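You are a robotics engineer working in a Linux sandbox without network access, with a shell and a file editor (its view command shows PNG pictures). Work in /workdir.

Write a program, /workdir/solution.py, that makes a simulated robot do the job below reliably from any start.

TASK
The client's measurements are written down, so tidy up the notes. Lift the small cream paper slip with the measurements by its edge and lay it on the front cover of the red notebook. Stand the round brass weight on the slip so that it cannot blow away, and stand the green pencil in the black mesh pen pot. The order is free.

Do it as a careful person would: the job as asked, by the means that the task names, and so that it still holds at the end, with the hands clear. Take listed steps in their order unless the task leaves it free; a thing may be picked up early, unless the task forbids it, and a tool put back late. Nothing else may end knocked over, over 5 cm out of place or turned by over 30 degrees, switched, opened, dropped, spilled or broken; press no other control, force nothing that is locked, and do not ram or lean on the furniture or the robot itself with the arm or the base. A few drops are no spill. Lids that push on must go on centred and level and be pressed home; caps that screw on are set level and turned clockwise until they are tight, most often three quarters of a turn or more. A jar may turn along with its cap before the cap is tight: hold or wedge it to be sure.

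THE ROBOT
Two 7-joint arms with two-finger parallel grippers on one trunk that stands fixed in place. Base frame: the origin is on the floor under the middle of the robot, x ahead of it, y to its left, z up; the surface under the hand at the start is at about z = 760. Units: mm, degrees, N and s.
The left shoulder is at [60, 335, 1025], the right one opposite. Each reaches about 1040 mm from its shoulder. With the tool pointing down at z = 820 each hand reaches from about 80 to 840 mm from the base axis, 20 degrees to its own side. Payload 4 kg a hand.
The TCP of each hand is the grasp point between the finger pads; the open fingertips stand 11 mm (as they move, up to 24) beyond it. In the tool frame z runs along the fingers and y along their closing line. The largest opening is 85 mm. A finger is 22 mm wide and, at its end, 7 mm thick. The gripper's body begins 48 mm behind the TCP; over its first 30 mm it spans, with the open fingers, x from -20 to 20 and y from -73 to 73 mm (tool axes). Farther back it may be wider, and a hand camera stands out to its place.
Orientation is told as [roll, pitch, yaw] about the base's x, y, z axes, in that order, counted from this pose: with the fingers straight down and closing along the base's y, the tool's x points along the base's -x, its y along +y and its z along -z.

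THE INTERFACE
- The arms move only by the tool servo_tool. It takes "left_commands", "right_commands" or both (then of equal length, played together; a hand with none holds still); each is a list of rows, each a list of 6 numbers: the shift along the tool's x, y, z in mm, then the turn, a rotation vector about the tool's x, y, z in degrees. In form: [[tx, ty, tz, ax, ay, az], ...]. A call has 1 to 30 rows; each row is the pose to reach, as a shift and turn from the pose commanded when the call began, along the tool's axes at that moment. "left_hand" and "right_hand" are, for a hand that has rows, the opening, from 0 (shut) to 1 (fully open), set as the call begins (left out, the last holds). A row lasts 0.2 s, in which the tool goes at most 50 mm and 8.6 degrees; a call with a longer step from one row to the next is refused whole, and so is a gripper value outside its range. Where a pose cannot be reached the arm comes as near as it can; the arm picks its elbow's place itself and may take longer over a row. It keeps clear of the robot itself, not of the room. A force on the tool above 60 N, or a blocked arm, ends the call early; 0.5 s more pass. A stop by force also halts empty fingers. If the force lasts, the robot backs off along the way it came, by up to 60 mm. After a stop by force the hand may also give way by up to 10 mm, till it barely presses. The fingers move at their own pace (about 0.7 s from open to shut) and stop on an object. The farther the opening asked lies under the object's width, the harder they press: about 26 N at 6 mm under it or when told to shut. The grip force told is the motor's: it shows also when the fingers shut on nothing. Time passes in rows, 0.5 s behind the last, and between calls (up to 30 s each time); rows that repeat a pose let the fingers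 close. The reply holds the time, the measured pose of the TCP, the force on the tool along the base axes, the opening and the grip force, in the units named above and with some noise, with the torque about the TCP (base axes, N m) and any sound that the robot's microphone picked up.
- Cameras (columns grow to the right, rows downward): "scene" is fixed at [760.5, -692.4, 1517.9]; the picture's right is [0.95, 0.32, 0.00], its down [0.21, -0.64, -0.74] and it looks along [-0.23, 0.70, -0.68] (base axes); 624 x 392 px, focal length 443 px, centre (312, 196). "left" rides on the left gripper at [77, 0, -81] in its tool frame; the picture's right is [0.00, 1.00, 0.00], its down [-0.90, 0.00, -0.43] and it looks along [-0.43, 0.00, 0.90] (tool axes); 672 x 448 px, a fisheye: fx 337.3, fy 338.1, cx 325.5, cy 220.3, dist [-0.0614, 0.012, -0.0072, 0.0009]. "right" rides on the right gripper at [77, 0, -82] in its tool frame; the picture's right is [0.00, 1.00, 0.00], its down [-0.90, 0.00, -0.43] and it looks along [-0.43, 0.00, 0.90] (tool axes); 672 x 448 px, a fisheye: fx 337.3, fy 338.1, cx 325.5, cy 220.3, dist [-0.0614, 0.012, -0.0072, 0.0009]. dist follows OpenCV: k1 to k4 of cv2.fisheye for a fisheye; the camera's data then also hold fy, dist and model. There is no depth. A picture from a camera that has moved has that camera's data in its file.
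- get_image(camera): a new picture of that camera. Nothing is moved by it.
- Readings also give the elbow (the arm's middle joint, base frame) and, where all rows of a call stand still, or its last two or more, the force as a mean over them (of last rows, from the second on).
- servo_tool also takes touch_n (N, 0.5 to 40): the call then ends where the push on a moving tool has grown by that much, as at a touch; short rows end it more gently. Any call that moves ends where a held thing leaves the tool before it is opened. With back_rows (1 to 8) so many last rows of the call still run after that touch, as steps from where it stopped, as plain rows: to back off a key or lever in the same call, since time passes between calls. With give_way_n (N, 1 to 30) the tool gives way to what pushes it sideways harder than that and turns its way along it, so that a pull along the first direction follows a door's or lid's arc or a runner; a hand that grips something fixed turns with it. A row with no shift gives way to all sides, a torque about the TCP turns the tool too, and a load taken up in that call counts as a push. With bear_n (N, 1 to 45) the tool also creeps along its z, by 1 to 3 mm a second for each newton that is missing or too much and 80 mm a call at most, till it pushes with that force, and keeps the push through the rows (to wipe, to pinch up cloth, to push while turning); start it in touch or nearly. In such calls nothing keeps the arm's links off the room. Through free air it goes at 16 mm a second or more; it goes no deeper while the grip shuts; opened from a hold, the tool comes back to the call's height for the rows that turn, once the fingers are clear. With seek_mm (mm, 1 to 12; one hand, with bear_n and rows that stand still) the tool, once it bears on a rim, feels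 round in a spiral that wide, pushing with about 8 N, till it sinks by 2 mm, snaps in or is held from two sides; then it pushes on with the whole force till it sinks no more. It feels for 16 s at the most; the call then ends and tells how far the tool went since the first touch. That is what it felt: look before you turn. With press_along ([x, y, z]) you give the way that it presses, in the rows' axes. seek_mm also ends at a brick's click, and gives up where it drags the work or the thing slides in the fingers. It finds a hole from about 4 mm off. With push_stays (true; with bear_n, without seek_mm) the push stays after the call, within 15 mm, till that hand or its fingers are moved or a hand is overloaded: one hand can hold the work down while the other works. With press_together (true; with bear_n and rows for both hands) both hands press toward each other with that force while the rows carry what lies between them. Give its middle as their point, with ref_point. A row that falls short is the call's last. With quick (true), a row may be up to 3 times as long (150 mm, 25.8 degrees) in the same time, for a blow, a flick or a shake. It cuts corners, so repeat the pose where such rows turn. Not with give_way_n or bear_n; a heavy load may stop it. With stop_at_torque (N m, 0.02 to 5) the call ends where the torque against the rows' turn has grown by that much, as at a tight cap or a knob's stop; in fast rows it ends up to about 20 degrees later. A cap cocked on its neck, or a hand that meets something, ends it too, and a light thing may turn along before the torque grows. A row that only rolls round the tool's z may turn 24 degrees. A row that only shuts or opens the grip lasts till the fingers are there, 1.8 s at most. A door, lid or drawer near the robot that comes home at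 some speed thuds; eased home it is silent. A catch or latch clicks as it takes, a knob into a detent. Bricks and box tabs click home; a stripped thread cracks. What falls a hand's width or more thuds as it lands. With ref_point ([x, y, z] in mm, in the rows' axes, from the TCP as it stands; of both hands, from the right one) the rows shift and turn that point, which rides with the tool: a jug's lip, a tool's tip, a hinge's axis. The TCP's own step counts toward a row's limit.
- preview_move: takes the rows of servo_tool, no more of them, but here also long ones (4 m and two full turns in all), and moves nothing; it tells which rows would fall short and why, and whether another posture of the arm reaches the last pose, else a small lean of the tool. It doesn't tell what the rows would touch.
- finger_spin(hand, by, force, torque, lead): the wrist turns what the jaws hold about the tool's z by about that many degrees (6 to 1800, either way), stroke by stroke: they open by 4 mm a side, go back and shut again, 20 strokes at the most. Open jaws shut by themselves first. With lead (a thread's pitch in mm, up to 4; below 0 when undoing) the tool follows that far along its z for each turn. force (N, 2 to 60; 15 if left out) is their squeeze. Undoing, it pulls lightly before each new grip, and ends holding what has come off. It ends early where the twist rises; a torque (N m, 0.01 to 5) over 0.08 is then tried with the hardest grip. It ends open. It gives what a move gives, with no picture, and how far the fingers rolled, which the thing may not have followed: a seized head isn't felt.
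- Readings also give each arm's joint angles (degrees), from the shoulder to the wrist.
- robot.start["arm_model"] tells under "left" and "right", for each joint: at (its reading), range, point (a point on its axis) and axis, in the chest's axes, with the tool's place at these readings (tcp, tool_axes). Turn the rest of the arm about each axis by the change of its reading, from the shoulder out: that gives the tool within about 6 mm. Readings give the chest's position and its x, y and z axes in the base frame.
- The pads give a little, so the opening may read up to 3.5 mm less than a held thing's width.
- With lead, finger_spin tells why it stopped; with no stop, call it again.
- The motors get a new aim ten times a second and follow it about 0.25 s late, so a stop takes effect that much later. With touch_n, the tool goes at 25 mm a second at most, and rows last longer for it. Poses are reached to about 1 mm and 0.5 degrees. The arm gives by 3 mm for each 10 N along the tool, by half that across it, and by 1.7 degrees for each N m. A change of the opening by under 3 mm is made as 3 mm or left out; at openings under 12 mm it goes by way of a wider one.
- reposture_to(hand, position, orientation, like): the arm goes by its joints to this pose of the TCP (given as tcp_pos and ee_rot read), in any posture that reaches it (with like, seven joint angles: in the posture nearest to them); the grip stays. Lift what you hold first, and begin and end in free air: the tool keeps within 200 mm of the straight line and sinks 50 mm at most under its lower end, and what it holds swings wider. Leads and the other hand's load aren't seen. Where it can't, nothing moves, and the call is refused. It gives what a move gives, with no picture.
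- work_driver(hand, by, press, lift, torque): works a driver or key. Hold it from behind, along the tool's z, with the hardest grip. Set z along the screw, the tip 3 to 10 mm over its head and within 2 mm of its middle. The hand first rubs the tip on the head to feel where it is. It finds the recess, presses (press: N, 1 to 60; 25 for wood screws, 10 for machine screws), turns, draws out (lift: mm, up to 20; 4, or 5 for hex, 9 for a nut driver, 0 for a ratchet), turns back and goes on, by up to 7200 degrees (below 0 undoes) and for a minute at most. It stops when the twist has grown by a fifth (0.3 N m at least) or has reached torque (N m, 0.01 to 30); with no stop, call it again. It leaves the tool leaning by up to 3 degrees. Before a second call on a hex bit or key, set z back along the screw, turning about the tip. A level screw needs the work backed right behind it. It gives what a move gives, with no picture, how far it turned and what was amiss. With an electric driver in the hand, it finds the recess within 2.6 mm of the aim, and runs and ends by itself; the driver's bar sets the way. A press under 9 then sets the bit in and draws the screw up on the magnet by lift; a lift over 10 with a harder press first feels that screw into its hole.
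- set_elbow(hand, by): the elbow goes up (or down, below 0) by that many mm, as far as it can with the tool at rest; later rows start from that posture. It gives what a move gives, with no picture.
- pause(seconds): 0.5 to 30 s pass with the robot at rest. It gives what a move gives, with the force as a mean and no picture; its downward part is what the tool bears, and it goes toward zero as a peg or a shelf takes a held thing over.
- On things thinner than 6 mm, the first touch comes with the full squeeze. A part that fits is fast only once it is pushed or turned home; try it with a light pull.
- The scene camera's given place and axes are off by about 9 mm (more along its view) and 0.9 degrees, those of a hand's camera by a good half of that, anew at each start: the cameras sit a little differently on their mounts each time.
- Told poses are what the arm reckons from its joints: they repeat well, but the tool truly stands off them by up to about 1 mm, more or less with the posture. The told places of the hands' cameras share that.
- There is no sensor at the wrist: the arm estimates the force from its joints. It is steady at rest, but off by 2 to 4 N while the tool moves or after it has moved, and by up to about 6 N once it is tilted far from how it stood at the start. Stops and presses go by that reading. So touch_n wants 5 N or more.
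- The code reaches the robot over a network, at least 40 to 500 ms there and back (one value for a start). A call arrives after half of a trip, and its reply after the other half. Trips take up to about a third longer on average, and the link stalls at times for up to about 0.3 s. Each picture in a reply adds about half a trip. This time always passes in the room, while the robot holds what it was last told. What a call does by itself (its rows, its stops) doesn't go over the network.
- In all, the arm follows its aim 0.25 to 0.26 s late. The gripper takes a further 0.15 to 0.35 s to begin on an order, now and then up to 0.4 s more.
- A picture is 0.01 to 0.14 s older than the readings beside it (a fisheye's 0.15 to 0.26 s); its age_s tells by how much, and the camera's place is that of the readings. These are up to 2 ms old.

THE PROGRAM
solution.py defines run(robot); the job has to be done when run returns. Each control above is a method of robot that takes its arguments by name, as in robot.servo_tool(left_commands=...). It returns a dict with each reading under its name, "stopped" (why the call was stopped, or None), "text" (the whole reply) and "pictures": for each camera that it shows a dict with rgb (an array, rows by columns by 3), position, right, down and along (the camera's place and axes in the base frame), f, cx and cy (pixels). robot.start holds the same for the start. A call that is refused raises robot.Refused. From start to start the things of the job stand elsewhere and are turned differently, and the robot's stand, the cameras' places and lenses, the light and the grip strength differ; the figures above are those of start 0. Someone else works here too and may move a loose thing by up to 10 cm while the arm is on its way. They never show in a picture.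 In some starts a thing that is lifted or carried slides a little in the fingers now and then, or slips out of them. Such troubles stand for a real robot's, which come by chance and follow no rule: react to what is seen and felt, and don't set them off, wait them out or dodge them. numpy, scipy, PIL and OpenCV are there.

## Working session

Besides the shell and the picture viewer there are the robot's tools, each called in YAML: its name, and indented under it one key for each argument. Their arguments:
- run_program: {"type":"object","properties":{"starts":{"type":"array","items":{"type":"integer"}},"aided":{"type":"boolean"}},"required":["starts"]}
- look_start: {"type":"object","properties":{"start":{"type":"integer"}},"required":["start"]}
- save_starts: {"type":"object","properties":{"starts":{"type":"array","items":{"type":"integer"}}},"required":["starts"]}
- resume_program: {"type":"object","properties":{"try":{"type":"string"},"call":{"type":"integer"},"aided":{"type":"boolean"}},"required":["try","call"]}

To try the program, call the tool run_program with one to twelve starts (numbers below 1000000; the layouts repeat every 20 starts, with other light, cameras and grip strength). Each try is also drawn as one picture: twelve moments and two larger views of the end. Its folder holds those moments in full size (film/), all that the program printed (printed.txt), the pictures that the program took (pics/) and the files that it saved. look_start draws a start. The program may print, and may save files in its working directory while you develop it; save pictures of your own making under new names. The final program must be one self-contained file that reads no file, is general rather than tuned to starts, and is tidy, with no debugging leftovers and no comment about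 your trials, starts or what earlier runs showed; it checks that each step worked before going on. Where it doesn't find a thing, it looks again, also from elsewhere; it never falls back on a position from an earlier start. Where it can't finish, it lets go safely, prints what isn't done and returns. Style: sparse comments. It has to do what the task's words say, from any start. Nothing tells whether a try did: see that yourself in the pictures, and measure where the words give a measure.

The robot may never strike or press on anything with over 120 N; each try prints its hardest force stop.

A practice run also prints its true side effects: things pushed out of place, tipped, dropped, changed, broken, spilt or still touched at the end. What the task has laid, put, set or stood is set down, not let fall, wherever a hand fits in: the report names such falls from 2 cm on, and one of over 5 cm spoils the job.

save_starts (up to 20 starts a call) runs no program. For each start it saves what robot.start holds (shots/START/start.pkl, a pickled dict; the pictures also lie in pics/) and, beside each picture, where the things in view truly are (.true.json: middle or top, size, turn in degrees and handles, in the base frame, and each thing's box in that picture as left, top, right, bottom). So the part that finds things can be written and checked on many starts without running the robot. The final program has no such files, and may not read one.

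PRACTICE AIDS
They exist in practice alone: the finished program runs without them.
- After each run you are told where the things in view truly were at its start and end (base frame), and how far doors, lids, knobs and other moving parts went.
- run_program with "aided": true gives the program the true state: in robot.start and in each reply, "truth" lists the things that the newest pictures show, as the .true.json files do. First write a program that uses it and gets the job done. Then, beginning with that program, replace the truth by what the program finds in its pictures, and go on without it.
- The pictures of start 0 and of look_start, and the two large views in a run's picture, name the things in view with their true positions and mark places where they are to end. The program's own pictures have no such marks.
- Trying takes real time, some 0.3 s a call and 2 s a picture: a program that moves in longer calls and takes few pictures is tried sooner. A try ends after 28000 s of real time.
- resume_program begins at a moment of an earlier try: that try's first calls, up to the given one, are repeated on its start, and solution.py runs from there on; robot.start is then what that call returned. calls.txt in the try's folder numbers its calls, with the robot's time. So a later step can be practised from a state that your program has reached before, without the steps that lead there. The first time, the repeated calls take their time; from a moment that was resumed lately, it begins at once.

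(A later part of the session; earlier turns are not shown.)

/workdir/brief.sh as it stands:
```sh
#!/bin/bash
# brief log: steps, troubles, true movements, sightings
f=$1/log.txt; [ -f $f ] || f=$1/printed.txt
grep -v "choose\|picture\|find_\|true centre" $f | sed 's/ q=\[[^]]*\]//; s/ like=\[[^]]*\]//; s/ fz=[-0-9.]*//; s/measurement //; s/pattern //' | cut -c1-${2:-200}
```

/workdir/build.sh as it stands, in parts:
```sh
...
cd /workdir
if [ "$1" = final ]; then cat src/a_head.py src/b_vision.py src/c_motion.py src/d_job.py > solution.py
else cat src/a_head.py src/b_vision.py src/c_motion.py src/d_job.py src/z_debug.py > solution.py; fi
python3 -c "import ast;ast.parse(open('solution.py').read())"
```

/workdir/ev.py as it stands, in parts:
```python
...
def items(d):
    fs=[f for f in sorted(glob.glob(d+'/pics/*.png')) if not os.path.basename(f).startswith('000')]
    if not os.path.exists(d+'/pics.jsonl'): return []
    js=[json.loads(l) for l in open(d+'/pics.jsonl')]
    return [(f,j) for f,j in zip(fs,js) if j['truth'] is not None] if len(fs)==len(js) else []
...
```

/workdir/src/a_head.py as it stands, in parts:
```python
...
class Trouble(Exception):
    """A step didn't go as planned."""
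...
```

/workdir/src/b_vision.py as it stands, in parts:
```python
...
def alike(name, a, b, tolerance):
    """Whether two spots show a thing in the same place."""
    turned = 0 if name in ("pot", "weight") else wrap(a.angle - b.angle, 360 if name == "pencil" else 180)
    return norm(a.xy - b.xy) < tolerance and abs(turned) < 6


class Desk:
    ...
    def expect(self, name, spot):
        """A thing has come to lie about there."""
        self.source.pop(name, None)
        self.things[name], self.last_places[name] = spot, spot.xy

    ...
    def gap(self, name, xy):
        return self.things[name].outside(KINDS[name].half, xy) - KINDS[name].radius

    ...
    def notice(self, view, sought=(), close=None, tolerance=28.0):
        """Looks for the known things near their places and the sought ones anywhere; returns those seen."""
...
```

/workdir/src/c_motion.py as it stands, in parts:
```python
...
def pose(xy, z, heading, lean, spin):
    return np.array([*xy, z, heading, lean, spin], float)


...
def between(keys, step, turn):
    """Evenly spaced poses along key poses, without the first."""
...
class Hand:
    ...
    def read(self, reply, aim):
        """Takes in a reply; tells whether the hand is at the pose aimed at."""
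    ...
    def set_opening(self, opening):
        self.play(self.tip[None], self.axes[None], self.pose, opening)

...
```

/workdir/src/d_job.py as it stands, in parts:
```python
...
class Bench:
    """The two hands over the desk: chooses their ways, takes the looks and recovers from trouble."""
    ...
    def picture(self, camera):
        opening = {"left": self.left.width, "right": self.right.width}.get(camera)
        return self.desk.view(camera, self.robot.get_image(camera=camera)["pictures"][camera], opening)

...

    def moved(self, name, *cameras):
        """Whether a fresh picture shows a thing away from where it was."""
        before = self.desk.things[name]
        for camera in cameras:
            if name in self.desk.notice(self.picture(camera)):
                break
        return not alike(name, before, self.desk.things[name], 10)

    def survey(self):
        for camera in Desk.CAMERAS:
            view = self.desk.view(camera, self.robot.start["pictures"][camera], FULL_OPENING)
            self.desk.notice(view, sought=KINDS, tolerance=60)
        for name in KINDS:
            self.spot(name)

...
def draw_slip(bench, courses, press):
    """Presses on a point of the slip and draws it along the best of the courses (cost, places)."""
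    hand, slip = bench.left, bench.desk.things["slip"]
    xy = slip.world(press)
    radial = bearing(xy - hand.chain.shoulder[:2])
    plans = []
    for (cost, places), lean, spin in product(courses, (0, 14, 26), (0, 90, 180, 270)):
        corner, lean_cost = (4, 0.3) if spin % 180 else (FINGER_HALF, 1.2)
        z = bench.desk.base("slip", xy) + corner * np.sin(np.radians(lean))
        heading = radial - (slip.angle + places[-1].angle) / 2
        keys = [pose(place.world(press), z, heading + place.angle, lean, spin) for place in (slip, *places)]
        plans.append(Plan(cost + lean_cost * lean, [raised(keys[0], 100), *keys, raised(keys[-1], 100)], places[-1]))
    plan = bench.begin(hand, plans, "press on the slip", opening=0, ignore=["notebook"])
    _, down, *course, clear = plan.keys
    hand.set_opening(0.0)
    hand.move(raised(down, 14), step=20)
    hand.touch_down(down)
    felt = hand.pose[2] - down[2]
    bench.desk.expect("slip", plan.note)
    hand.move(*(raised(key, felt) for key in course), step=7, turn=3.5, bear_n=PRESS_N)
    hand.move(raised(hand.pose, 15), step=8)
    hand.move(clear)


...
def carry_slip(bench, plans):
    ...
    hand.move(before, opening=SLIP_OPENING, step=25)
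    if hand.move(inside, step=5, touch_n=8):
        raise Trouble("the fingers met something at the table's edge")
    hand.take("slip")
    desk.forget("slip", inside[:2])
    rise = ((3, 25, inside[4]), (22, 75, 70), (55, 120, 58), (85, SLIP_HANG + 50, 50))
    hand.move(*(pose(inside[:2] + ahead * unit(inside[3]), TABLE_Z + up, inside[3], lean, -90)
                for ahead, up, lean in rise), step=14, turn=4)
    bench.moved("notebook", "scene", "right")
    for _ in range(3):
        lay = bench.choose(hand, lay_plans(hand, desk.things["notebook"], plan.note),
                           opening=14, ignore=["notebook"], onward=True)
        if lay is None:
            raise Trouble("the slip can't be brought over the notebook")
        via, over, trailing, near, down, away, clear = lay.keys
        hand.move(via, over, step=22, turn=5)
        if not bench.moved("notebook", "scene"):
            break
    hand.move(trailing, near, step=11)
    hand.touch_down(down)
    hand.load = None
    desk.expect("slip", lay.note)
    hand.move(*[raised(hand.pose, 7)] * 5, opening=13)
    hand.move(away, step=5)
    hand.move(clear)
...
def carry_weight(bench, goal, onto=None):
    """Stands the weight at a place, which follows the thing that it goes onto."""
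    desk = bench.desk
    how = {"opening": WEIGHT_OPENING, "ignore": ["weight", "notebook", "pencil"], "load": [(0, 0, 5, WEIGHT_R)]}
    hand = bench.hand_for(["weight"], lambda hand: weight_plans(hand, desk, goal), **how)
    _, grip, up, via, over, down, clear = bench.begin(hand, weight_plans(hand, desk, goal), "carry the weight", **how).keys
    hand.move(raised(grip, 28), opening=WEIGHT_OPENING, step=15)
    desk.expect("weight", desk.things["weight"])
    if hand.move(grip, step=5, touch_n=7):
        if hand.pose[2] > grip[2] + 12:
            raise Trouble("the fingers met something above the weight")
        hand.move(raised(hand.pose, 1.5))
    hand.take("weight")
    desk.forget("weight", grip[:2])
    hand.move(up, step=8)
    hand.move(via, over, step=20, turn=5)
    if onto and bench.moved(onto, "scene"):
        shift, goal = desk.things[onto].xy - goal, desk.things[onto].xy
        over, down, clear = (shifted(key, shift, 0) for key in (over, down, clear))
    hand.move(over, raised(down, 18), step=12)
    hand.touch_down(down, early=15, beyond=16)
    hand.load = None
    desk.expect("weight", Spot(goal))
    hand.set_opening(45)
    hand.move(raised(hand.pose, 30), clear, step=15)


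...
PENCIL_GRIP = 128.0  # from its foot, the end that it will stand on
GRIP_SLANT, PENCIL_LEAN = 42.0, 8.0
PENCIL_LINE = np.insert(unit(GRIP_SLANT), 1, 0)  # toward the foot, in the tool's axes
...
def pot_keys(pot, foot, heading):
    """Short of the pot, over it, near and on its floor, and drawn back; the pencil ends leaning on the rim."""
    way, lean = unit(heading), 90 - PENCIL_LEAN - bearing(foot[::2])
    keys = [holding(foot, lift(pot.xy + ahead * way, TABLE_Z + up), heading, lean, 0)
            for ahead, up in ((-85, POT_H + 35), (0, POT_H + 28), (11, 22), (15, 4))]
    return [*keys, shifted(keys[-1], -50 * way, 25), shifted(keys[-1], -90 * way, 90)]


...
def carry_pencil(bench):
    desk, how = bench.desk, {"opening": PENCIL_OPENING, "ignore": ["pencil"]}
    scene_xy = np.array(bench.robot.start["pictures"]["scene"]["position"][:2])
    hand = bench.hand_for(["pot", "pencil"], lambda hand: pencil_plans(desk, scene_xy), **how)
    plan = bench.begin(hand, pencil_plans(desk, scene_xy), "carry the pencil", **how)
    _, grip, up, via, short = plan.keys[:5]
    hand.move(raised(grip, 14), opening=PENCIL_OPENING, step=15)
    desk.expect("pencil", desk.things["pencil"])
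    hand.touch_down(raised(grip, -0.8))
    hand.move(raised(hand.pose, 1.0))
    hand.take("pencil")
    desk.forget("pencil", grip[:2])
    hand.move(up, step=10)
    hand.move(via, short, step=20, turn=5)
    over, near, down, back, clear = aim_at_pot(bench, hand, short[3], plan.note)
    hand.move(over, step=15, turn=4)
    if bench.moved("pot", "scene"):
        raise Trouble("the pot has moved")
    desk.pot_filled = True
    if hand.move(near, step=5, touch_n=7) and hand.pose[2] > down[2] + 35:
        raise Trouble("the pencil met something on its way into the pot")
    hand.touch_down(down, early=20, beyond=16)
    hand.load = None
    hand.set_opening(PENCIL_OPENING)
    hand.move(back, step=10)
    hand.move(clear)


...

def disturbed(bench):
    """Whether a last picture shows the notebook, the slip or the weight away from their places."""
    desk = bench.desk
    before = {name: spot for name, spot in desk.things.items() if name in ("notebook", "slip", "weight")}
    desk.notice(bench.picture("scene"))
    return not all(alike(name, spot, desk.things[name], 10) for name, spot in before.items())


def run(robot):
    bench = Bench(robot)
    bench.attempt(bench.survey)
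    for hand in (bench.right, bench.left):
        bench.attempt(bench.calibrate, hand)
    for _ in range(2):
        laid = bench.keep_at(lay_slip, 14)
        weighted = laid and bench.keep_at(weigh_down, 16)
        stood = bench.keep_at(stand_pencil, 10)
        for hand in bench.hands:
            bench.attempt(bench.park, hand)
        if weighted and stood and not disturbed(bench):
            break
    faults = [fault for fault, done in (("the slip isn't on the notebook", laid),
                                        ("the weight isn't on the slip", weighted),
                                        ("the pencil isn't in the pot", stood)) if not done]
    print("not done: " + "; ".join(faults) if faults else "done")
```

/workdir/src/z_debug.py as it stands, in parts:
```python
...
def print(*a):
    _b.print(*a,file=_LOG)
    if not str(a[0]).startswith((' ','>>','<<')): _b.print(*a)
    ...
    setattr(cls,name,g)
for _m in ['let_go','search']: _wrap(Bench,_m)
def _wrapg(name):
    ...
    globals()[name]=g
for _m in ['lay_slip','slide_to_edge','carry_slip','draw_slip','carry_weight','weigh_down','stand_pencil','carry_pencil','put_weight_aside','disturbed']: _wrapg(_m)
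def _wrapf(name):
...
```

run_program:
  starts: [3,5,15,20,21,24,26,27,28,29,30,32]
  aided: true

```text
start 3: the program ran to its end; ended at 194 s after 89 calls; force stops 0; side effects: none; picture: runs/015_start3/film.png
truly, at the start (base frame, mm): measurement slip middle [750.0, 90.0, 760.0], its own corners [[685.0, 26.0, 760.0], [789.0, 8.0, 760.0], [815.0, 154.0, 760.0], [711.0, 172.0, 760.0]], 100% lying open; notebook middle [569.0, 41.0, 766.0], turned 11.0 degrees; pattern weight middle [721.0, -186.0, 777.0], turned 137.0 degrees; pencil middle [450.0, -171.0, 763.0], turned -90.0 degrees; pen pot middle [606.0, -308.0, 809.0], turned 119.0 degrees
truly, at the end (base frame, mm): measurement slip middle [572.0, 43.0, 773.0], its own corners [[528.0, -37.0, 773.0], [632.0, -25.0, 773.0], [616.0, 122.0, 773.0], [511.0, 110.0, 773.0]], 100% lying open; notebook middle [569.0, 41.0, 766.0], turned 11.0 degrees; pattern weight middle [574.0, 46.0, 790.0], turned 139.0 degrees; pencil middle [621.0, -335.0, 849.0], turned -61.0 degrees; pen pot middle [606.0, -308.0, 809.0], turned 119.0 degrees
done

start 5: the program ran to its end; ended at 192 s after 90 calls; force stops 0; side effects: none; picture: runs/015_start5/film.png
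truly, at the start (base frame, mm): measurement slip middle [750.0, 140.0, 760.0], its own corners [[685.0, 76.0, 760.0], [789.0, 58.0, 760.0], [815.0, 204.0, 760.0], [711.0, 222.0, 760.0]], 100% lying open; notebook middle [402.0, 133.0, 766.0], turned -44.0 degrees; pattern weight middle [634.0, 47.0, 777.0], turned 166.0 degrees; pencil middle [450.0, -121.0, 763.0], turned -90.0 degrees; pen pot middle [673.0, -227.0, 809.0], turned -100.0 degrees
truly, at the end (base frame, mm): measurement slip middle [406.0, 133.0, 773.0], its own corners [[316.0, 120.0, 773.0], [389.0, 44.0, 773.0], [496.0, 146.0, 773.0], [423.0, 222.0, 773.0]], 100% lying open; notebook middle [402.0, 133.0, 766.0], turned -44.0 degrees; pattern weight middle [407.0, 133.0, 790.0], turned 167.0 degrees; pencil middle [681.0, -257.0, 849.0], turned -82.0 degrees; pen pot middle [673.0, -227.0, 809.0], turned -100.0 degrees
done

start 15: the program ran to its end; ended at 241 s after 100 calls; force stops 0; side effects: none; picture: runs/015_start15/film.png
truly, at the start (base frame, mm): measurement slip middle [700.0, 140.0, 760.0], its own corners [[635.0, 76.0, 760.0], [739.0, 58.0, 760.0], [765.0, 204.0, 760.0], [661.0, 222.0, 760.0]], 100% lying open; notebook middle [336.0, 96.0, 766.0], turned 59.0 degrees; pattern weight middle [755.0, -35.0, 777.0], turned 72.0 degrees; pencil middle [400.0, -121.0, 763.0], turned -90.0 degrees; pen pot middle [761.0, -236.0, 809.0], turned -66.0 degrees
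truly, at the end (base frame, mm): measurement slip middle [336.0, 99.0, 774.0], its own corners [[299.0, 182.0, 773.0], [246.0, 92.0, 773.0], [373.0, 17.0, 773.0], [426.0, 107.0, 779.0]], 100% lying open; notebook middle [336.0, 96.0, 766.0], turned 59.0 degrees; pattern weight middle [335.0, 100.0, 790.0], turned 69.0 degrees; pencil middle [794.0, -236.0, 849.0], turned -34.0 degrees; pen pot middle [764.0, -237.0, 809.0], turned -64.0 degrees
done

start 20: the program ran to its end; ended at 224 s after 106 calls; force stops 0; side effects: none; picture: runs/015_start20/film.png
truly, at the start (base frame, mm): measurement slip middle [750.0, 140.0, 760.0], its own corners [[685.0, 76.0, 760.0], [789.0, 58.0, 760.0], [815.0, 204.0, 760.0], [711.0, 222.0, 760.0]], 100% lying open; notebook middle [324.0, 103.0, 766.0], turned 180.0 degrees; pattern weight middle [711.0, -27.0, 777.0], turned -44.0 degrees; pencil middle [450.0, -121.0, 763.0], turned -90.0 degrees; pen pot middle [773.0, -263.0, 809.0], turned 95.0 degrees
truly, at the end (base frame, mm): measurement slip middle [321.0, 101.0, 773.0], its own corners [[255.0, 39.0, 773.0], [358.0, 19.0, 773.0], [386.0, 164.0, 773.0], [283.0, 184.0, 773.0]], 100% lying open; notebook middle [324.0, 103.0, 766.0], turned 180.0 degrees; pattern weight middle [321.0, 104.0, 790.0], turned -49.0 degrees; pencil middle [805.0, -262.0, 847.0], turned -14.0 degrees; pen pot middle [775.0, -263.0, 809.0], turned 93.0 degrees
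trouble: the weight slipped out of the fingers
done

start 21: the program ran to its end; ended at 233 s after 89 calls; force stops 0; side effects: none; picture: runs/015_start21/film.png
truly, at the start (base frame, mm): measurement slip middle [700.0, 90.0, 760.0], its own corners [[635.0, 26.0, 760.0], [739.0, 8.0, 760.0], [765.0, 154.0, 760.0], [661.0, 172.0, 760.0]], 100% lying open; notebook middle [420.0, 89.0, 766.0], turned 2.0 degrees; pattern weight middle [715.0, -78.0, 777.0], turned 61.0 degrees; pencil middle [400.0, -171.0, 763.0], turned -90.0 degrees; pen pot middle [577.0, -317.0, 809.0], turned 176.0 degrees
truly, at the end (base frame, mm): measurement slip middle [425.0, 90.0, 773.0], its own corners [[377.0, 13.0, 773.0], [482.0, 20.0, 773.0], [473.0, 167.0, 773.0], [368.0, 161.0, 773.0]], 100% lying open; notebook middle [420.0, 89.0, 766.0], turned 2.0 degrees; pattern weight middle [426.0, 90.0, 790.0], turned 63.0 degrees; pencil middle [575.0, -348.0, 849.0], turned -96.0 degrees; pen pot middle [577.0, -317.0, 809.0], turned 176.0 degrees
done

start 24: the program ran to its end; ended at 193 s after 89 calls; force stops 0; side effects: none; picture: runs/015_start24/film.png
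truly, at the start (base frame, mm): measurement slip middle [700.0, 140.0, 760.0], its own corners [[635.0, 76.0, 760.0], [739.0, 58.0, 760.0], [765.0, 204.0, 760.0], [661.0, 222.0, 760.0]], 100% lying open; notebook middle [525.0, 98.0, 766.0], turned 156.0 degrees; pattern weight middle [752.0, -63.0, 777.0], turned 75.0 degrees; pencil middle [400.0, -121.0, 763.0], turned -90.0 degrees; pen pot middle [618.0, -224.0, 809.0], turned 137.0 degrees
truly, at the end (base frame, mm): measurement slip middle [524.0, 101.0, 773.0], its own corners [[447.0, 52.0, 773.0], [545.0, 13.0, 773.0], [600.0, 150.0, 773.0], [502.0, 189.0, 773.0]], 100% lying open; notebook middle [525.0, 98.0, 766.0], turned 156.0 degrees; pattern weight middle [524.0, 103.0, 790.0], turned 72.0 degrees; pencil middle [625.0, -239.0, 837.0], turned -43.0 degrees; pen pot middle [618.0, -224.0, 809.0], turned 137.0 degrees
done

start 26: the program ran to its end; ended at 216 s after 100 calls; force stops 0; side effects: none; picture: runs/015_start26/film.png
truly, at the start (base frame, mm): measurement slip middle [750.0, 190.0, 760.0], its own corners [[685.0, 126.0, 760.0], [789.0, 108.0, 760.0], [815.0, 254.0, 760.0], [711.0, 272.0, 760.0]], 100% lying open; notebook middle [500.0, 180.0, 766.0], turned 122.0 degrees; pattern weight middle [739.0, 15.0, 777.0], turned -12.0 degrees; pencil middle [450.0, -71.0, 763.0], turned -90.0 degrees; pen pot middle [652.0, -146.0, 809.0], turned -102.0 degrees
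truly, at the end (base frame, mm): measurement slip middle [496.0, 184.0, 773.0], its own corners [[406.0, 189.0, 773.0], [461.0, 100.0, 773.0], [587.0, 179.0, 773.0], [531.0, 268.0, 773.0]], 100% lying open; notebook middle [500.0, 180.0, 766.0], turned 122.0 degrees; pattern weight middle [497.0, 184.0, 790.0], turned -11.0 degrees; pencil middle [682.0, -154.0, 849.0], turned -15.0 degrees; pen pot middle [652.0, -146.0, 809.0], turned -102.0 degrees
done

start 27: the program ran to its end; ended at 195 s after 91 calls; force stops 0; side effects: none; picture: runs/015_start27/film.png
truly, at the start (base frame, mm): measurement slip middle [700.0, 190.0, 760.0], its own corners [[635.0, 126.0, 760.0], [739.0, 108.0, 760.0], [765.0, 254.0, 760.0], [661.0, 272.0, 760.0]], 100% lying open; notebook middle [304.0, 153.0, 766.0], turned 14.0 degrees; pattern weight middle [506.0, 13.0, 777.0], turned -13.0 degrees; pencil middle [400.0, -71.0, 763.0], turned -90.0 degrees; pen pot middle [508.0, -146.0, 809.0], turned -131.0 degrees
truly, at the end (base frame, mm): measurement slip middle [304.0, 157.0, 773.0], its own corners [[330.0, 244.0, 773.0], [230.0, 209.0, 773.0], [279.0, 70.0, 773.0], [378.0, 104.0, 773.0]], 100% lying open; notebook middle [304.0, 153.0, 767.0], turned 14.0 degrees; pattern weight middle [303.0, 156.0, 790.0], turned -16.0 degrees; pencil middle [538.0, -149.0, 849.0], turned -1.0 degrees; pen pot middle [508.0, -146.0, 809.0], turned -131.0 degrees
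done

start 28: the program ran to its end; ended at 229 s after 97 calls; force stops 0; side effects: none; picture: runs/015_start28/film.png
truly, at the start (base frame, mm): measurement slip middle [700.0, 140.0, 760.0], its own corners [[635.0, 76.0, 760.0], [739.0, 58.0, 760.0], [765.0, 204.0, 760.0], [661.0, 222.0, 760.0]], 100% lying open; notebook middle [379.0, 141.0, 766.0], turned -17.0 degrees; pattern weight middle [647.0, 6.0, 777.0], turned -141.0 degrees; pencil middle [400.0, -121.0, 763.0], turned -90.0 degrees; pen pot middle [521.0, -203.0, 809.0], turned 160.0 degrees
truly, at the end (base frame, mm): measurement slip middle [379.0, 139.0, 773.0], its own corners [[309.0, 83.0, 773.0], [410.0, 54.0, 773.0], [450.0, 196.0, 773.0], [349.0, 225.0, 773.0]], 100% lying open; notebook middle [379.0, 141.0, 766.0], turned -17.0 degrees; pattern weight middle [381.0, 138.0, 790.0], turned -129.0 degrees; pencil middle [548.0, -217.0, 849.0], turned -62.0 degrees; pen pot middle [521.0, -203.0, 809.0], turned 160.0 degrees
trouble: the fingers missed the weight
done

start 29: the program ran to its end; ended at 229 s after 99 calls; force stops 0; side effects: none; picture: runs/015_start29/film.png
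truly, at the start (base frame, mm): measurement slip middle [700.0, 90.0, 760.0], its own corners [[635.0, 26.0, 760.0], [739.0, 8.0, 760.0], [765.0, 154.0, 760.0], [661.0, 172.0, 760.0]], 100% lying open; notebook middle [330.0, 98.0, 766.0], turned 11.0 degrees; pattern weight middle [687.0, -59.0, 777.0], turned -60.0 degrees; pencil middle [400.0, -171.0, 763.0], turned -90.0 degrees; pen pot middle [665.0, -272.0, 809.0], turned 170.0 degrees
truly, at the end (base frame, mm): measurement slip middle [332.0, 99.0, 773.0], its own corners [[294.0, 17.0, 773.0], [397.0, 36.0, 773.0], [370.0, 182.0, 774.0], [267.0, 162.0, 776.0]], 100% lying open; notebook middle [330.0, 98.0, 766.0], turned 11.0 degrees; pattern weight middle [332.0, 101.0, 790.0], turned -58.0 degrees; pencil middle [695.0, -280.0, 849.0], turned -16.0 degrees; pen pot middle [665.0, -272.0, 809.0], turned 170.0 degrees
done

start 30: the program ran to its end; ended at 203 s after 89 calls; force stops 0; side effects: none; picture: runs/015_start30/film.png
truly, at the start (base frame, mm): measurement slip middle [755.0, 86.0, 760.0], its own corners [[690.0, 23.0, 760.0], [793.0, 3.0, 760.0], [821.0, 148.0, 760.0], [718.0, 168.0, 760.0]], 100% lying open; notebook middle [590.0, 82.0, 766.0], turned 152.0 degrees; pattern weight middle [737.0, -212.0, 777.0], turned 116.0 degrees; pencil middle [450.0, -171.0, 763.0], turned -90.0 degrees; pen pot middle [575.0, -287.0, 809.0], turned 156.0 degrees
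truly, at the end (base frame, mm): measurement slip middle [587.0, 82.0, 773.0], its own corners [[506.0, 42.0, 773.0], [598.0, -8.0, 773.0], [668.0, 123.0, 773.0], [576.0, 172.0, 773.0]], 100% lying open; notebook middle [590.0, 82.0, 766.0], turned 152.0 degrees; pattern weight middle [588.0, 83.0, 790.0], turned 116.0 degrees; pencil middle [591.0, -313.0, 849.0], turned -61.0 degrees; pen pot middle [575.0, -287.0, 809.0], turned 156.0 degrees
done

start 32: the program ran to its end; ended at 234 s after 113 calls; force stops 0; side effects: none; picture: runs/015_start32/film.png
truly, at the start (base frame, mm): measurement slip middle [750.0, 140.0, 760.0], its own corners [[685.0, 76.0, 760.0], [789.0, 58.0, 760.0], [815.0, 204.0, 760.0], [711.0, 222.0, 760.0]], 100% lying open; notebook middle [460.0, 110.0, 766.0], turned -57.0 degrees; pattern weight middle [648.0, 113.0, 777.0], turned -117.0 degrees; pencil middle [450.0, -121.0, 763.0], turned -90.0 degrees; pen pot middle [656.0, -245.0, 809.0], turned -179.0 degrees
truly, at the end (base frame, mm): measurement slip middle [463.0, 109.0, 773.0], its own corners [[373.0, 94.0, 773.0], [447.0, 19.0, 773.0], [552.0, 123.0, 773.0], [478.0, 198.0, 773.0]], 100% lying open; notebook middle [460.0, 110.0, 766.0], turned -57.0 degrees; pattern weight middle [462.0, 107.0, 790.0], turned -121.0 degrees; pencil middle [684.0, -255.0, 849.0], turned 16.0 degrees; pen pot middle [656.0, -245.0, 809.0], turned -179.0 degrees
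trouble: the fingers missed the weight
trouble: the weight slipped out of the fingers
done
```

```bash
cd /workdir && ./brief.sh runs/015_start24 150 | sed -n '/>> stand_pencil/,$p' | grep -v saw | head -40; grep "find_held\|true centre" runs/015_start24/log.txt; for s in 20 28 32; do echo == $s; ./brief.sh runs/015_start$s 150 | sed -n '/>> weigh_down/,/>> stand_pencil/p' | grep -v "repos" ; done
```

```text
>> stand_pencil
>> carry_pencil
  [62] t=146.4 repos right 0 {} p=[571.0, -226.0, 1033.6] w=85.2 
  [65] t=150.6 repos right 0 {} p=[391.5, -157.9, 969.4] w=85.2 
  [68] t=158.9 repos right 0 {} p=[397.4, -175.3, 870.2] w=85.2 
  [69] t=160.5 servo right 5 {'right_hand': 0.35} p=[398.5, -175.1, 799.4] w=30.0 
  [70] t=162.5 servo right 8 {'touch_n': 5} p=[397.7, -175.8, 786.0] w=30.0 ['TOUCH 7 ']
  [71] t=163.2 servo right 1 {} p=[397.4, -175.4, 786.9] w=30.0 
  [72] t=164.6 servo right 1 {'right_hand': 0.0} p=[397.5, -175.4, 786.9] w=8.1 
  [73] t=168.0 servo right 14 {} p=[397.7, -175.9, 917.8] w=8.1 
      ~ pencil [399.0, -121.0, 764.0] -> [400.0, -121.0, 896.0] yaw 8.0 tilt 90
  [74] t=172.3 servo right 19 {} p=[570.5, -146.9, 1037.7] w=8.1 
      ~ pencil [400.0, -121.0, 896.0] -> [579.0, -159.0, 982.0] yaw -58.0 tilt 8
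  [78] t=175.8 servo right 6 {} p=[614.9, -220.4, 1031.9] w=8.1 
      ~ pencil [579.0, -159.0, 982.0] -> [623.0, -232.0, 976.0] yaw -58.0 tilt 9
  [80] t=180.9 servo right 21 {'touch_n': 7} p=[620.7, -230.1, 929.8] w=8.1 
      ~ pencil [623.0, -232.0, 976.0] -> [629.0, -241.0, 874.0] yaw -58.0 tilt 10
  [81] t=183.8 servo right 12 {'touch_n': 5} p=[622.7, -232.8, 904.4] w=8.1 ['TOUCH 12']
      ~ pencil [629.0, -241.0, 874.0] -> [631.0, -244.0, 849.0] yaw -58.0 tilt 10
  [82] t=184.9 servo right 1 {'right_hand': 0.35} p=[622.5, -231.9, 904.3] w=29.6 
      ~ pencil [631.0, -244.0, 849.0] -> [625.0, -239.0, 837.0] yaw -43.0 tilt 35
  [83] t=186.7 servo right 6 {} p=[597.2, -190.0, 937.5] w=29.6 
  [84] t=187.8 servo right 3 {} p=[578.1, -155.1, 1001.0] w=29.6 
>> stand_pencil
     pencil_stands_in True
<< stand_pencil True
  [88] t=192.9 repos right 0 {} p=[423.5, -395.1, 1132.7] w=29.6 
>> disturbed
done
     find_held_pencil [95.07598121  0.         88.65978681]
     true centre in tool [24.8  1.  27.7] tilt 8 foot z [896.0, 1068.0] est foot [ 571.1 -147.2  890.1]
== 20
>> weigh_down
>> carry_weight
    saw right weight [713.8, -27.7] 0 s=1.00 err=[2.8, -0.7]
  [50] t=127.6 servo right 4 {'right_hand': 0.65} p=[712.0, -27.9, 829.6] w=55.1 
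  [51] t=129.4 servo right 6 {'touch_n': 7} p=[710.9, -27.2, 801.6] w=55.1 
  [52] t=131.0 servo right 1 {'right_hand': 0.0} p=[710.8, -27.1, 801.8] w=18.4 
  [53] t=132.6 servo right 5 {} p=[711.4, -27.8, 837.2] w=18.4 
      ~ weight [711.0, -28.0, 777.0] -> [712.0, -28.0, 813.0] yaw -44.0 tilt 0
  [54] t=134.1 servo right 22 {} p=[640.0, -4.0, 838.0] w=0.0 ['stopped in row 5 (right hand): the held thing left the tool; the commanded pose is now
      ~ weight [712.0, -28.0, 813.0] -> [677.0, -20.0, 777.0] yaw -52.0 tilt 0
trouble: the weight slipped out of the fingers
>> let_go
  [55] t=134.9 servo right 1 {} p=[640.0, -4.0, 838.0] w=0.0 
  [56] t=136.7 servo right 6 {} p=[639.9, -4.4, 913.9] w=0.0 
>> weigh_down
>> search
    saw scene notebook [321.1, 104.1] 90 s=0.99 err=[-2.9, 1.1]; slip [321.1, 103.2] 80 s=1.00 err=[0.1, 1.2]; weight [678.9, -21.4] -0 s=0.93 err=[1.
>> carry_weight
  [59] t=144.3 servo right 1 {'right_hand': 1.0} p=[665.4, -61.2, 951.8] w=85.3 
    saw right weight [678.3, -21.0] -0 s=1.00 err=[1.3, -1.0]
  [61] t=147.1 servo right 4 {} p=[678.1, -20.4, 885.0] w=85.3 
  [62] t=148.6 servo right 4 {'right_hand': 0.65} p=[678.6, -21.2, 829.1] w=55.1 
  [63] t=150.4 servo right 6 {'touch_n': 7} p=[678.1, -21.1, 799.4] w=55.1 
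  [64] t=152.2 servo right 1 {'right_hand': 0.0} p=[678.1, -21.1, 799.9] w=18.4 
  [65] t=153.9 servo right 5 {} p=[678.6, -21.0, 836.0] w=18.4 
      ~ weight [677.0, -20.0, 777.0] -> [678.0, -20.0, 813.0] yaw -52.0 tilt 0
  [66] t=158.6 servo right 20 {} p=[321.5, 103.0, 835.2] w=18.4 
      ~ weight [678.0, -20.0, 813.0] -> [321.0, 103.0, 807.0] yaw -49.0 tilt 0
    saw scene notebook [321.1, 104.1] 90 s=0.99 err=[-2.9, 1.1]; slip [321.1, 103.2] 80 s=1.00 err=[0.1, 1.2]; pot [776.1, -262.1] 0 s=0.86 err=[3.1, 
  [68] t=160.2 servo right 2 {} p=[320.7, 103.6, 830.4] w=18.4 
      ~ weight [321.0, 104.0, 806.0] -> [320.0, 104.0, 801.0] yaw -49.0 tilt 1
  [69] t=162.1 servo right 12 {'touch_n': 5} p=[321.3, 103.5, 819.6] w=18.4 ['TOUCH 6 ']
      ~ weight [320.0, 104.0, 801.0] -> [321.0, 104.0, 791.0] yaw -49.0 tilt 0
  [70] t=163.5 servo right 1 {'right_hand': 0.53} p=[321.4, 103.6, 819.7] w=44.9 
  [71] t=165.4 servo right 6 {} p=[320.9, 103.1, 903.5] w=44.9 
>> weigh_down
  [72] t=167.3 servo right 6 {} p=[328.6, 72.1, 1043.8] w=44.9 
  [73] t=169.0 servo right 1 {'right_hand': 1.0} p=[328.5, 72.3, 1043.6] w=85.3 
    saw right notebook [323.0, 104.5] 90 s=0.97 err=[-1.0, 1.5]; slip [322.2, 101.7] 79 s=1.00 err=[1.2, 0.7]; weight [322.3, 104.1] -0 s=1.00 err=[1.
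<< weigh_down True
>> stand_pencil
== 28
>> weigh_down
>> carry_weight
    saw left weight [646.1, 5.4] -0 s=1.00 err=[-0.9, -0.6]
  [47] t=128.2 servo left 4 {} p=[646.8, 5.7, 885.2] w=85.2 
  [48] t=129.8 servo left 4 {'left_hand': 0.65} p=[645.7, 5.5, 828.1] w=55.2 
      ~ weight [647.0, 6.0, 777.0] -> [701.0, 28.0, 777.0] yaw -142.0 tilt 0
  [49] t=131.8 servo left 6 {'touch_n': 7} p=[646.0, 5.4, 800.0] w=55.2 
      ~ weight [701.0, 28.0, 777.0] -> [732.0, 41.0, 777.0] yaw -141.0 tilt 0
  [50] t=133.6 servo left 1 {'left_hand': 0.0} p=[646.0, 5.3, 800.4] w=0.0 
trouble: the fingers missed the weight
>> let_go
  [51] t=136.0 servo left 8 {} p=[645.8, 5.6, 913.9] w=0.0 
>> weigh_down
>> carry_weight
  [52] t=137.7 servo left 4 {} p=[635.0, 46.2, 952.7] w=0.0 
  [53] t=139.7 servo left 1 {'left_hand': 1.0} p=[635.0, 45.7, 952.2] w=84.8 
    saw left weight [731.2, 40.7] 0 s=0.97 err=[-0.8, -0.3]
  [56] t=145.4 servo left 4 {'left_hand': 0.65} p=[729.4, 42.7, 828.9] w=54.8 
  [57] t=147.4 servo left 6 {'touch_n': 7} p=[729.4, 42.2, 801.2] w=54.8 
  [58] t=149.2 servo left 1 {'left_hand': 0.0} p=[729.4, 42.1, 801.6] w=18.8 
  [59] t=151.0 servo left 5 {} p=[729.4, 42.7, 837.0] w=18.8 
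      ~ weight [731.0, 40.0, 777.0] -> [731.0, 41.0, 813.0] yaw -142.0 tilt 1
  [60] t=155.8 servo left 20 {} p=[378.6, 140.9, 836.3] w=18.5 
      ~ weight [731.0, 41.0, 813.0] -> [380.0, 139.0, 811.0] yaw -132.0 tilt 0
    saw scene notebook [381.0, 139.0] 73 s=1.00 err=[2.0, -2.0]; slip [379.8, 138.7] 74 s=1.00 err=[-1.2, -0.3]; pot [520.1, -203.1] 0 s=0.87 err=[-0.
  [62] t=157.7 servo left 2 {} p=[378.1, 139.8, 832.5] w=18.5 
      ~ weight [380.0, 139.0, 811.0] -> [380.0, 138.0, 807.0] yaw -133.0 tilt 0
  [63] t=160.0 servo left 12 {'touch_n': 5} p=[379.3, 140.2, 815.8] w=18.5 ['TOUCH 8 ']
      ~ weight [380.0, 138.0, 807.0] -> [381.0, 138.0, 791.0] yaw -133.0 tilt 0
  [64] t=161.5 servo left 1 {'left_hand': 0.53} p=[379.3, 140.2, 816.0] w=44.5 
  [65] t=163.5 servo left 6 {} p=[378.5, 140.6, 904.2] w=44.8 
>> weigh_down
  [67] t=168.0 servo left 1 {'left_hand': 1.0} p=[353.2, 155.6, 1044.5] w=84.8 
    saw left notebook [381.3, 139.2] 73 s=0.99 err=[2.3, -1.8]; slip [378.7, 138.8] 74 s=1.00 err=[-0.3, -0.2]; weight [379.6, 138.3] 0 s=1.00 err=[-1
<< weigh_down True
>> stand_pencil
== 32
>> weigh_down
>> carry_weight
    saw left weight [649.1, 113.1] 0 s=1.00 err=[1.1, 0.1]
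  [47] t=119.7 servo left 4 {} p=[649.4, 113.7, 885.0] w=85.2 
  [48] t=121.3 servo left 4 {'left_hand': 0.65} p=[648.8, 113.3, 828.0] w=55.2 
      ~ weight [648.0, 113.0, 777.0] -> [630.0, 29.0, 777.0] yaw -120.0 tilt 0
  [49] t=123.2 servo left 6 {'touch_n': 7} p=[649.4, 112.8, 800.8] w=55.2 
  [50] t=125.0 servo left 1 {'left_hand': 0.0} p=[649.4, 112.9, 800.6] w=0.0 
trouble: the fingers missed the weight
>> let_go
  [51] t=127.3 servo left 8 {} p=[649.5, 112.4, 914.9] w=0.0 
>> weigh_down
>> carry_weight
  [52] t=128.7 servo left 3 {} p=[663.9, 152.6, 952.0] w=0.0 
  [53] t=130.4 servo left 1 {'left_hand': 1.0} p=[664.0, 152.5, 951.6] w=85.2 
    saw left 
>> search
    saw scene notebook [462.3, 106.9] 33 s=0.77 err=[2.3, -3.1]; slip [463.5, 108.0] 45 s=0.89 err=[0.5, -1.0]; weight [629.8, 33.4] -0 s=0.86 err=[-0
  [56] t=133.8 servo left 6 {} p=[631.0, 35.2, 956.3] w=85.2 
    saw left weight [631.9, 29.1] 0 s=1.00 err=[1.9, 0.1]
  [59] t=138.0 servo left 5 {} p=[632.2, 28.9, 885.1] w=85.2 
  [60] t=139.5 servo left 4 {'left_hand': 0.65} p=[631.8, 28.2, 828.1] w=55.2 
  [61] t=141.4 servo left 6 {'touch_n': 7} p=[631.3, 28.8, 800.0] w=55.2 
  [62] t=143.0 servo left 1 {'left_hand': 0.0} p=[631.9, 29.3, 800.8] w=18.7 
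  [63] t=144.7 servo left 5 {} p=[631.9, 28.6, 836.2] w=18.7 
      ~ weight [630.0, 28.0, 777.0] -> [630.0, 27.0, 813.0] yaw -120.0 tilt 0
  [64] t=146.5 servo left 10 {} p=[542.8, 71.3, 836.9] w=0.0 ['stopped in row 6 (left hand): the held thing left the tool; the commanded pose is now t
      ~ weight [630.0, 27.0, 813.0] -> [577.0, 55.0, 777.0] yaw -120.0 tilt 0
trouble: the weight slipped out of the fingers
>> let_go
  [65] t=147.4 servo left 1 {} p=[543.0, 71.2, 837.1] w=0.0 
  [66] t=149.4 servo left 6 {} p=[542.7, 70.7, 914.1] w=0.0 
>> weigh_down
>> search
    saw scene notebook [462.2, 107.0] 33 s=0.77 err=[2.2, -3.0]; slip [463.4, 108.0] 45 s=0.89 err=[0.4, -1.0]; weight [577.2, 51.7] -0 s=0.84 err=[0.
>> carry_weight
  [68] t=151.5 servo left 3 {} p=[597.6, 88.9, 951.2] w=0.0 
  [69] t=153.2 servo left 1 {'left_hand': 1.0} p=[597.4, 88.9, 951.7] w=84.7 
    saw left slip [464.1, 107.8] 45 s=0.91 err=[1.1, -1.2]; weight [577.9, 55.0] 0 s=1.00 err=[0.9, -0.0]
  [71] t=156.0 servo left 4 {} p=[577.7, 54.1, 885.3] w=84.7 
  [72] t=157.5 servo left 4 {'left_hand': 0.65} p=[578.1, 55.6, 828.6] w=54.7 
  [73] t=159.4 servo left 6 {'touch_n': 7} p=[577.6, 55.2, 799.8] w=54.7 
  [74] t=160.9 servo left 1 {'left_hand': 0.0} p=[577.6, 55.0, 800.4] w=18.7 
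  [75] t=162.7 servo left 5 {} p=[578.3, 55.2, 836.2] w=18.7 
      ~ weight [577.0, 55.0, 777.0] -> [577.0, 55.0, 813.0] yaw -120.0 tilt 0
  [76] t=165.0 servo left 8 {} p=[463.8, 108.3, 836.5] w=18.7 
      ~ weight [577.0, 55.0, 813.0] -> [463.0, 108.0, 813.0] yaw -120.0 tilt 0
    saw scene notebook [462.2, 106.9] 33 s=0.77 err=[2.2, -3.1]; slip [464.1, 107.8] 45 s=0.91 err=[1.1, -1.2]; pot [655.5, -250.6] 0 s=0.93 err=[-0.5
  [78] t=166.7 servo left 2 {} p=[463.4, 108.1, 831.3] w=18.7 
      ~ weight [462.0, 108.0, 813.0] -> [462.0, 108.0, 808.0] yaw -120.0 tilt 0
  [79] t=169.1 servo left 12 {'touch_n': 5} p=[463.5, 107.5, 813.8] w=18.7 ['TOUCH 8 ']
      ~ weight [462.0, 108.0, 808.0] -> [462.0, 107.0, 791.0] yaw -120.0 tilt 0
  [80] t=170.7 servo left 1 {'left_hand': 0.53} p=[463.6, 107.4, 814.0] w=44.9 
  [81] t=172.6 servo left 6 {} p=[463.6, 108.4, 903.6] w=44.9 
>> weigh_down
  [82] t=174.6 servo left 6 {} p=[478.4, 135.8, 1043.6] w=44.9 
  [83] t=176.1 servo left 1 {'left_hand': 1.0} p=[478.4, 135.6, 1043.9] w=84.7 
    saw left slip [464.1, 107.8] 45 s=0.91 err=[1.1, -1.2]; weight [463.2, 106.6] 0 s=1.00 err=[1.2, -0.4]
<< weigh_down True
>> stand_pencil
```

View /workdir/runs/015_start24/film.png

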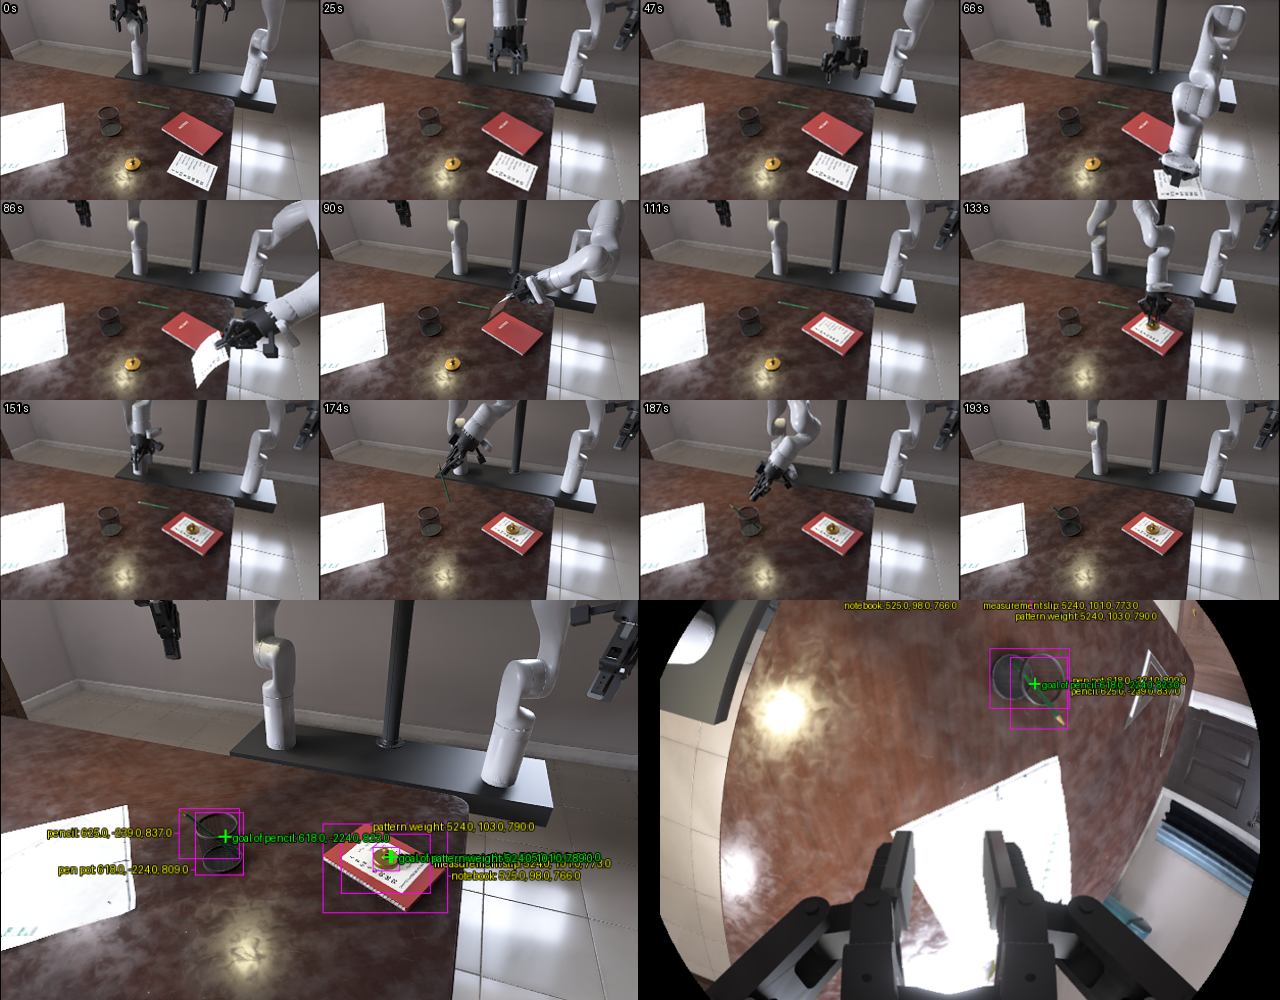

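```bash
cd /workdir && for d in runs/014_* runs/015_*; do echo "$d: $(sed -n '/>> carry_pencil/,$p' $d/log.txt | grep -o 'saw [a-z]* \|pot \[[^]]*\] 0 s=[0-9.]* err=\[[^]]*\]' | sed 's/pot \[[^]]*\] 0 //' | head -9 | tr '\n' ' ')"; done
```

```text
runs/014_start11: saw right  s=0.66 err=[2.2, -0.4] saw right  saw right  s=0.64 err=[0.8, -0.4] saw scene  s=0.64 err=[0.7, -0.4] saw right  s=0.66 err=[-0.7, -0.4] 
runs/014_start19: saw right  s=0.85 err=[-0.6, -0.3] saw right  saw right  s=0.66 err=[2.3, -0.3] saw scene  s=0.66 err=[2.3, -0.3] saw scene  s=0.66 err=[2.3, -0.3] 
runs/014_start2: saw right  s=0.64 err=[0.5, 0.5] saw right  saw right  s=0.68 err=[-0.9, -0.9] saw scene  s=0.68 err=[-0.9, -0.9] saw scene  s=0.68 err=[-0.9, -0.9] 
runs/015_start15: saw right  s=0.74 err=[-0.6, -1.0] saw right  saw right  s=0.62 err=[-0.5, -1.0] saw scene  s=0.62 err=[-0.5, -1.0] saw scene  s=0.62 err=[-0.5, -1.0] 
runs/015_start20: saw right  s=0.68 err=[2.7, 2.3] saw right  saw right  s=0.71 err=[4.2, -0.6] saw scene  s=0.71 err=[4.2, -0.6] saw right  s=0.69 err=[5.6, -0.5] 
runs/015_start21: saw right  s=0.61 err=[1.0, -0.6] saw right  saw right  s=0.66 err=[-0.5, -0.5] saw scene  s=0.86 err=[-0.5, -0.6] saw scene  s=0.79 err=[1.0, -0.6] 
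runs/015_start24: saw right  s=0.77 err=[-1.5, 3.7] saw right  s=0.75 err=[-5.4, 4.7] saw right  s=0.63 err=[-3.9, 6.1] saw scene  s=0.63 err=[-3.9, 6.2] saw scene  
runs/015_start26: saw right  s=0.86 err=[0.4, -1.4] saw right  s=0.86 err=[0.7, -2.4] saw right  s=0.67 err=[0.7, -0.9] saw scene  s=0.67 err=[0.6, -0.8] saw scene  
runs/015_start27: saw right  s=0.78 err=[1.9, -0.9] saw right  s=0.78 err=[1.9, -0.7] saw right  s=0.69 err=[4.7, -0.7] saw scene  s=0.91 err=[0.4, -0.7] saw scene  
runs/015_start28: saw right  s=0.66 err=[-0.8, 1.3] saw right  s=0.66 err=[-1.2, 1.2] saw right  s=0.69 err=[0.3, 1.1] saw scene  s=0.69 err=[0.3, 1.1] saw scene  
runs/015_start29: saw right  s=0.73 err=[0.2, 2.5] saw right  saw right  s=0.69 err=[1.6, -0.6] saw scene  s=0.69 err=[1.6, -0.6] saw scene  s=0.69 err=[1.6, -0.6] 
runs/015_start3: saw right  s=0.57 err=[2.2, -0.8] saw right  s=0.57 err=[0.6, -0.7] saw right  s=0.64 err=[-0.8, -0.8] saw scene  s=0.64 err=[-0.8, -0.8] saw scene  
runs/015_start30: saw right  s=0.57 err=[-0.1, 0.2] saw right  s=0.62 err=[-1.4, 0.1] saw right  s=0.71 err=[1.6, 0.1] saw scene  s=0.71 err=[1.6, 0.2] saw scene  
runs/015_start32: saw right  s=0.66 err=[1.0, 0.2] saw right  saw right  s=0.70 err=[0.5, -0.9] saw scene  s=0.93 err=[-0.8, -2.3] saw scene  s=0.86 err=[-0.8, -3.7] 
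runs/015_start5: saw right  s=0.80 err=[-0.6, -1.2] saw right  s=0.80 err=[-0.3, -1.1] saw right  s=0.75 err=[-0.3, -1.2] saw scene  s=0.75 err=[-0.3, -1.2] saw scene  
```

```bash
cd /workdir && python3 - <<'E'
import re
p='src/d_job.py'; s=open(p).read()
old=s[s.index('    def moved(self, name, *cameras):'):s.index('    def survey(self):')]
new='''    def moved(self, *names):
        """Whether a fresh picture shows one of the things away from where it was."""
        before = {name: spot for name, spot in self.desk.things.items() if name in names}
        self.desk.notice(self.picture("scene"))
        return not all(alike(name, spot, self.desk.things[name], 10) for name, spot in before.items())

'''
s=s.replace(old,new)
s=s.replace('''    bench.moved("notebook", "scene", "right")
''','''    if "notebook" not in desk.notice(bench.picture("scene")):
        desk.notice(bench.picture("right"))
''')
s=s.replace('bench.moved("notebook", "scene")','bench.moved("notebook")').replace('bench.moved(onto, "scene")','bench.moved(onto)').replace('bench.moved("pot", "scene")','bench.moved("pot")')
s=s.replace('''    felt = hand.pose[2] - down[2]
    bench.desk.expect("slip", plan.note)
''','''    felt = hand.pose[2] - down[2]
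    if bench.moved("notebook", "weight", "pot", "pencil"):
        raise Trouble("something was moved while the hand was on its way")
    bench.desk.expect("slip", plan.note)
''')
old=s[s.index('def disturbed(bench):'):s.index('def run(robot):')]
s=s.replace(old,'')
s=s.replace('not disturbed(bench)','not bench.moved("notebook", "slip", "weight")')
s=s.replace('GRIP_SLANT, PENCIL_LEAN = 42.0, 8.0','GRIP_SLANT, PENCIL_LEAN = 42.0, 7.0').replace('(11, 22), (15, 4))','(13, 22), (18, 4))')
open(p,'w').write(s)
p='src/z_debug.py'; s=open(p).read()
s=s.replace(",'disturbed']","]").replace("for _m in ['let_go','search']","for _m in ['let_go','search','moved']")
open(p,'w').write(s)
E
cat > src/y_fault.py <<'E'

# ---- fault injection
_FAULT = FAULTSPEC
_move = Hand.move
_state = {'fired': 0}
_init = Bench.__init__
def _i(self, robot):
    _init(self, robot); _state['bench'] = self
    _state['rng'] = np.random.default_rng(int(abs(robot.start['pictures']['scene']['position'][0]) * 10))
    _state['u'] = _state['rng'].uniform()
Bench.__init__ = _i
def _drop(self, pose_):
    _move(self, pose_, step=22)
    self.set_opening(34.0); self.set_opening(0.0)
    _state['fired'] += 1
    print('FAULT dropped', self.load, 'at', self.pose.round())
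    raise Trouble(f"the {self.load} slipped out of the fingers")
def _m2(self, *keys, **k):
    desk = _state['bench'].desk; u = _state['u']
    if self.load == _FAULT[0] and not _state['fired'] and len(keys) == 2 and k.get('turn') == 5:
        path = np.array(between([self.pose, *keys], 2, 1))
        if _FAULT[0] == 'weight':
            target = _FAULT[1] + (_FAULT[2] - _FAULT[1]) * u
            i = int(np.argmax(desk.gap('notebook', path[:, :2]) < target))
            print('FAULT gap', target)
        else:
            i = int((len(path) - 1) * (_FAULT[1] + (_FAULT[2] - _FAULT[1]) * u))
        if i > len(between([self.pose, keys[0]], 2, 1)): _move(self, keys[0], step=22)
        _drop(self, path[i])
    return _move(self, *keys, **k)
Hand.move = _m2
E
cat > fault.sh <<'E'
#!/bin/bash
cd /workdir
(cat src/a_head.py src/b_vision.py src/c_motion.py src/d_job.py; sed "s/FAULTSPEC/$1/" src/y_fault.py; cat src/z_debug.py) > solution.py
python3 -c "import ast;ast.parse(open('solution.py').read())"
E
chmod +x fault.sh; ./fault.sh "('weight', -22, 24)"; grep -n "moved" src/d_job.py
```

```text
163:    def moved(self, *names):
242:    if bench.moved("notebook", "weight", "pot", "pencil"):
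243:        raise Trouble("something was moved while the hand was on its way")
319:        for moved, turned in ((0.5, 0.5), (0.9, 0.4), (0.3, 0.6)):
320:            via = hand.pose + (over - hand.pose) * np.repeat([moved, turned], 3)
322:            plans.append(Plan(cost + abs(moved - 0.5), keys, Spot(book.xy, heading + skew)))
347:        if not bench.moved("notebook"):
431:    if onto and bench.moved(onto):
535:    if bench.moved("pot"):
536:        raise Trouble("the pot has moved")
582:        if weighted and stood and not bench.moved("notebook", "slip", "weight"):
```

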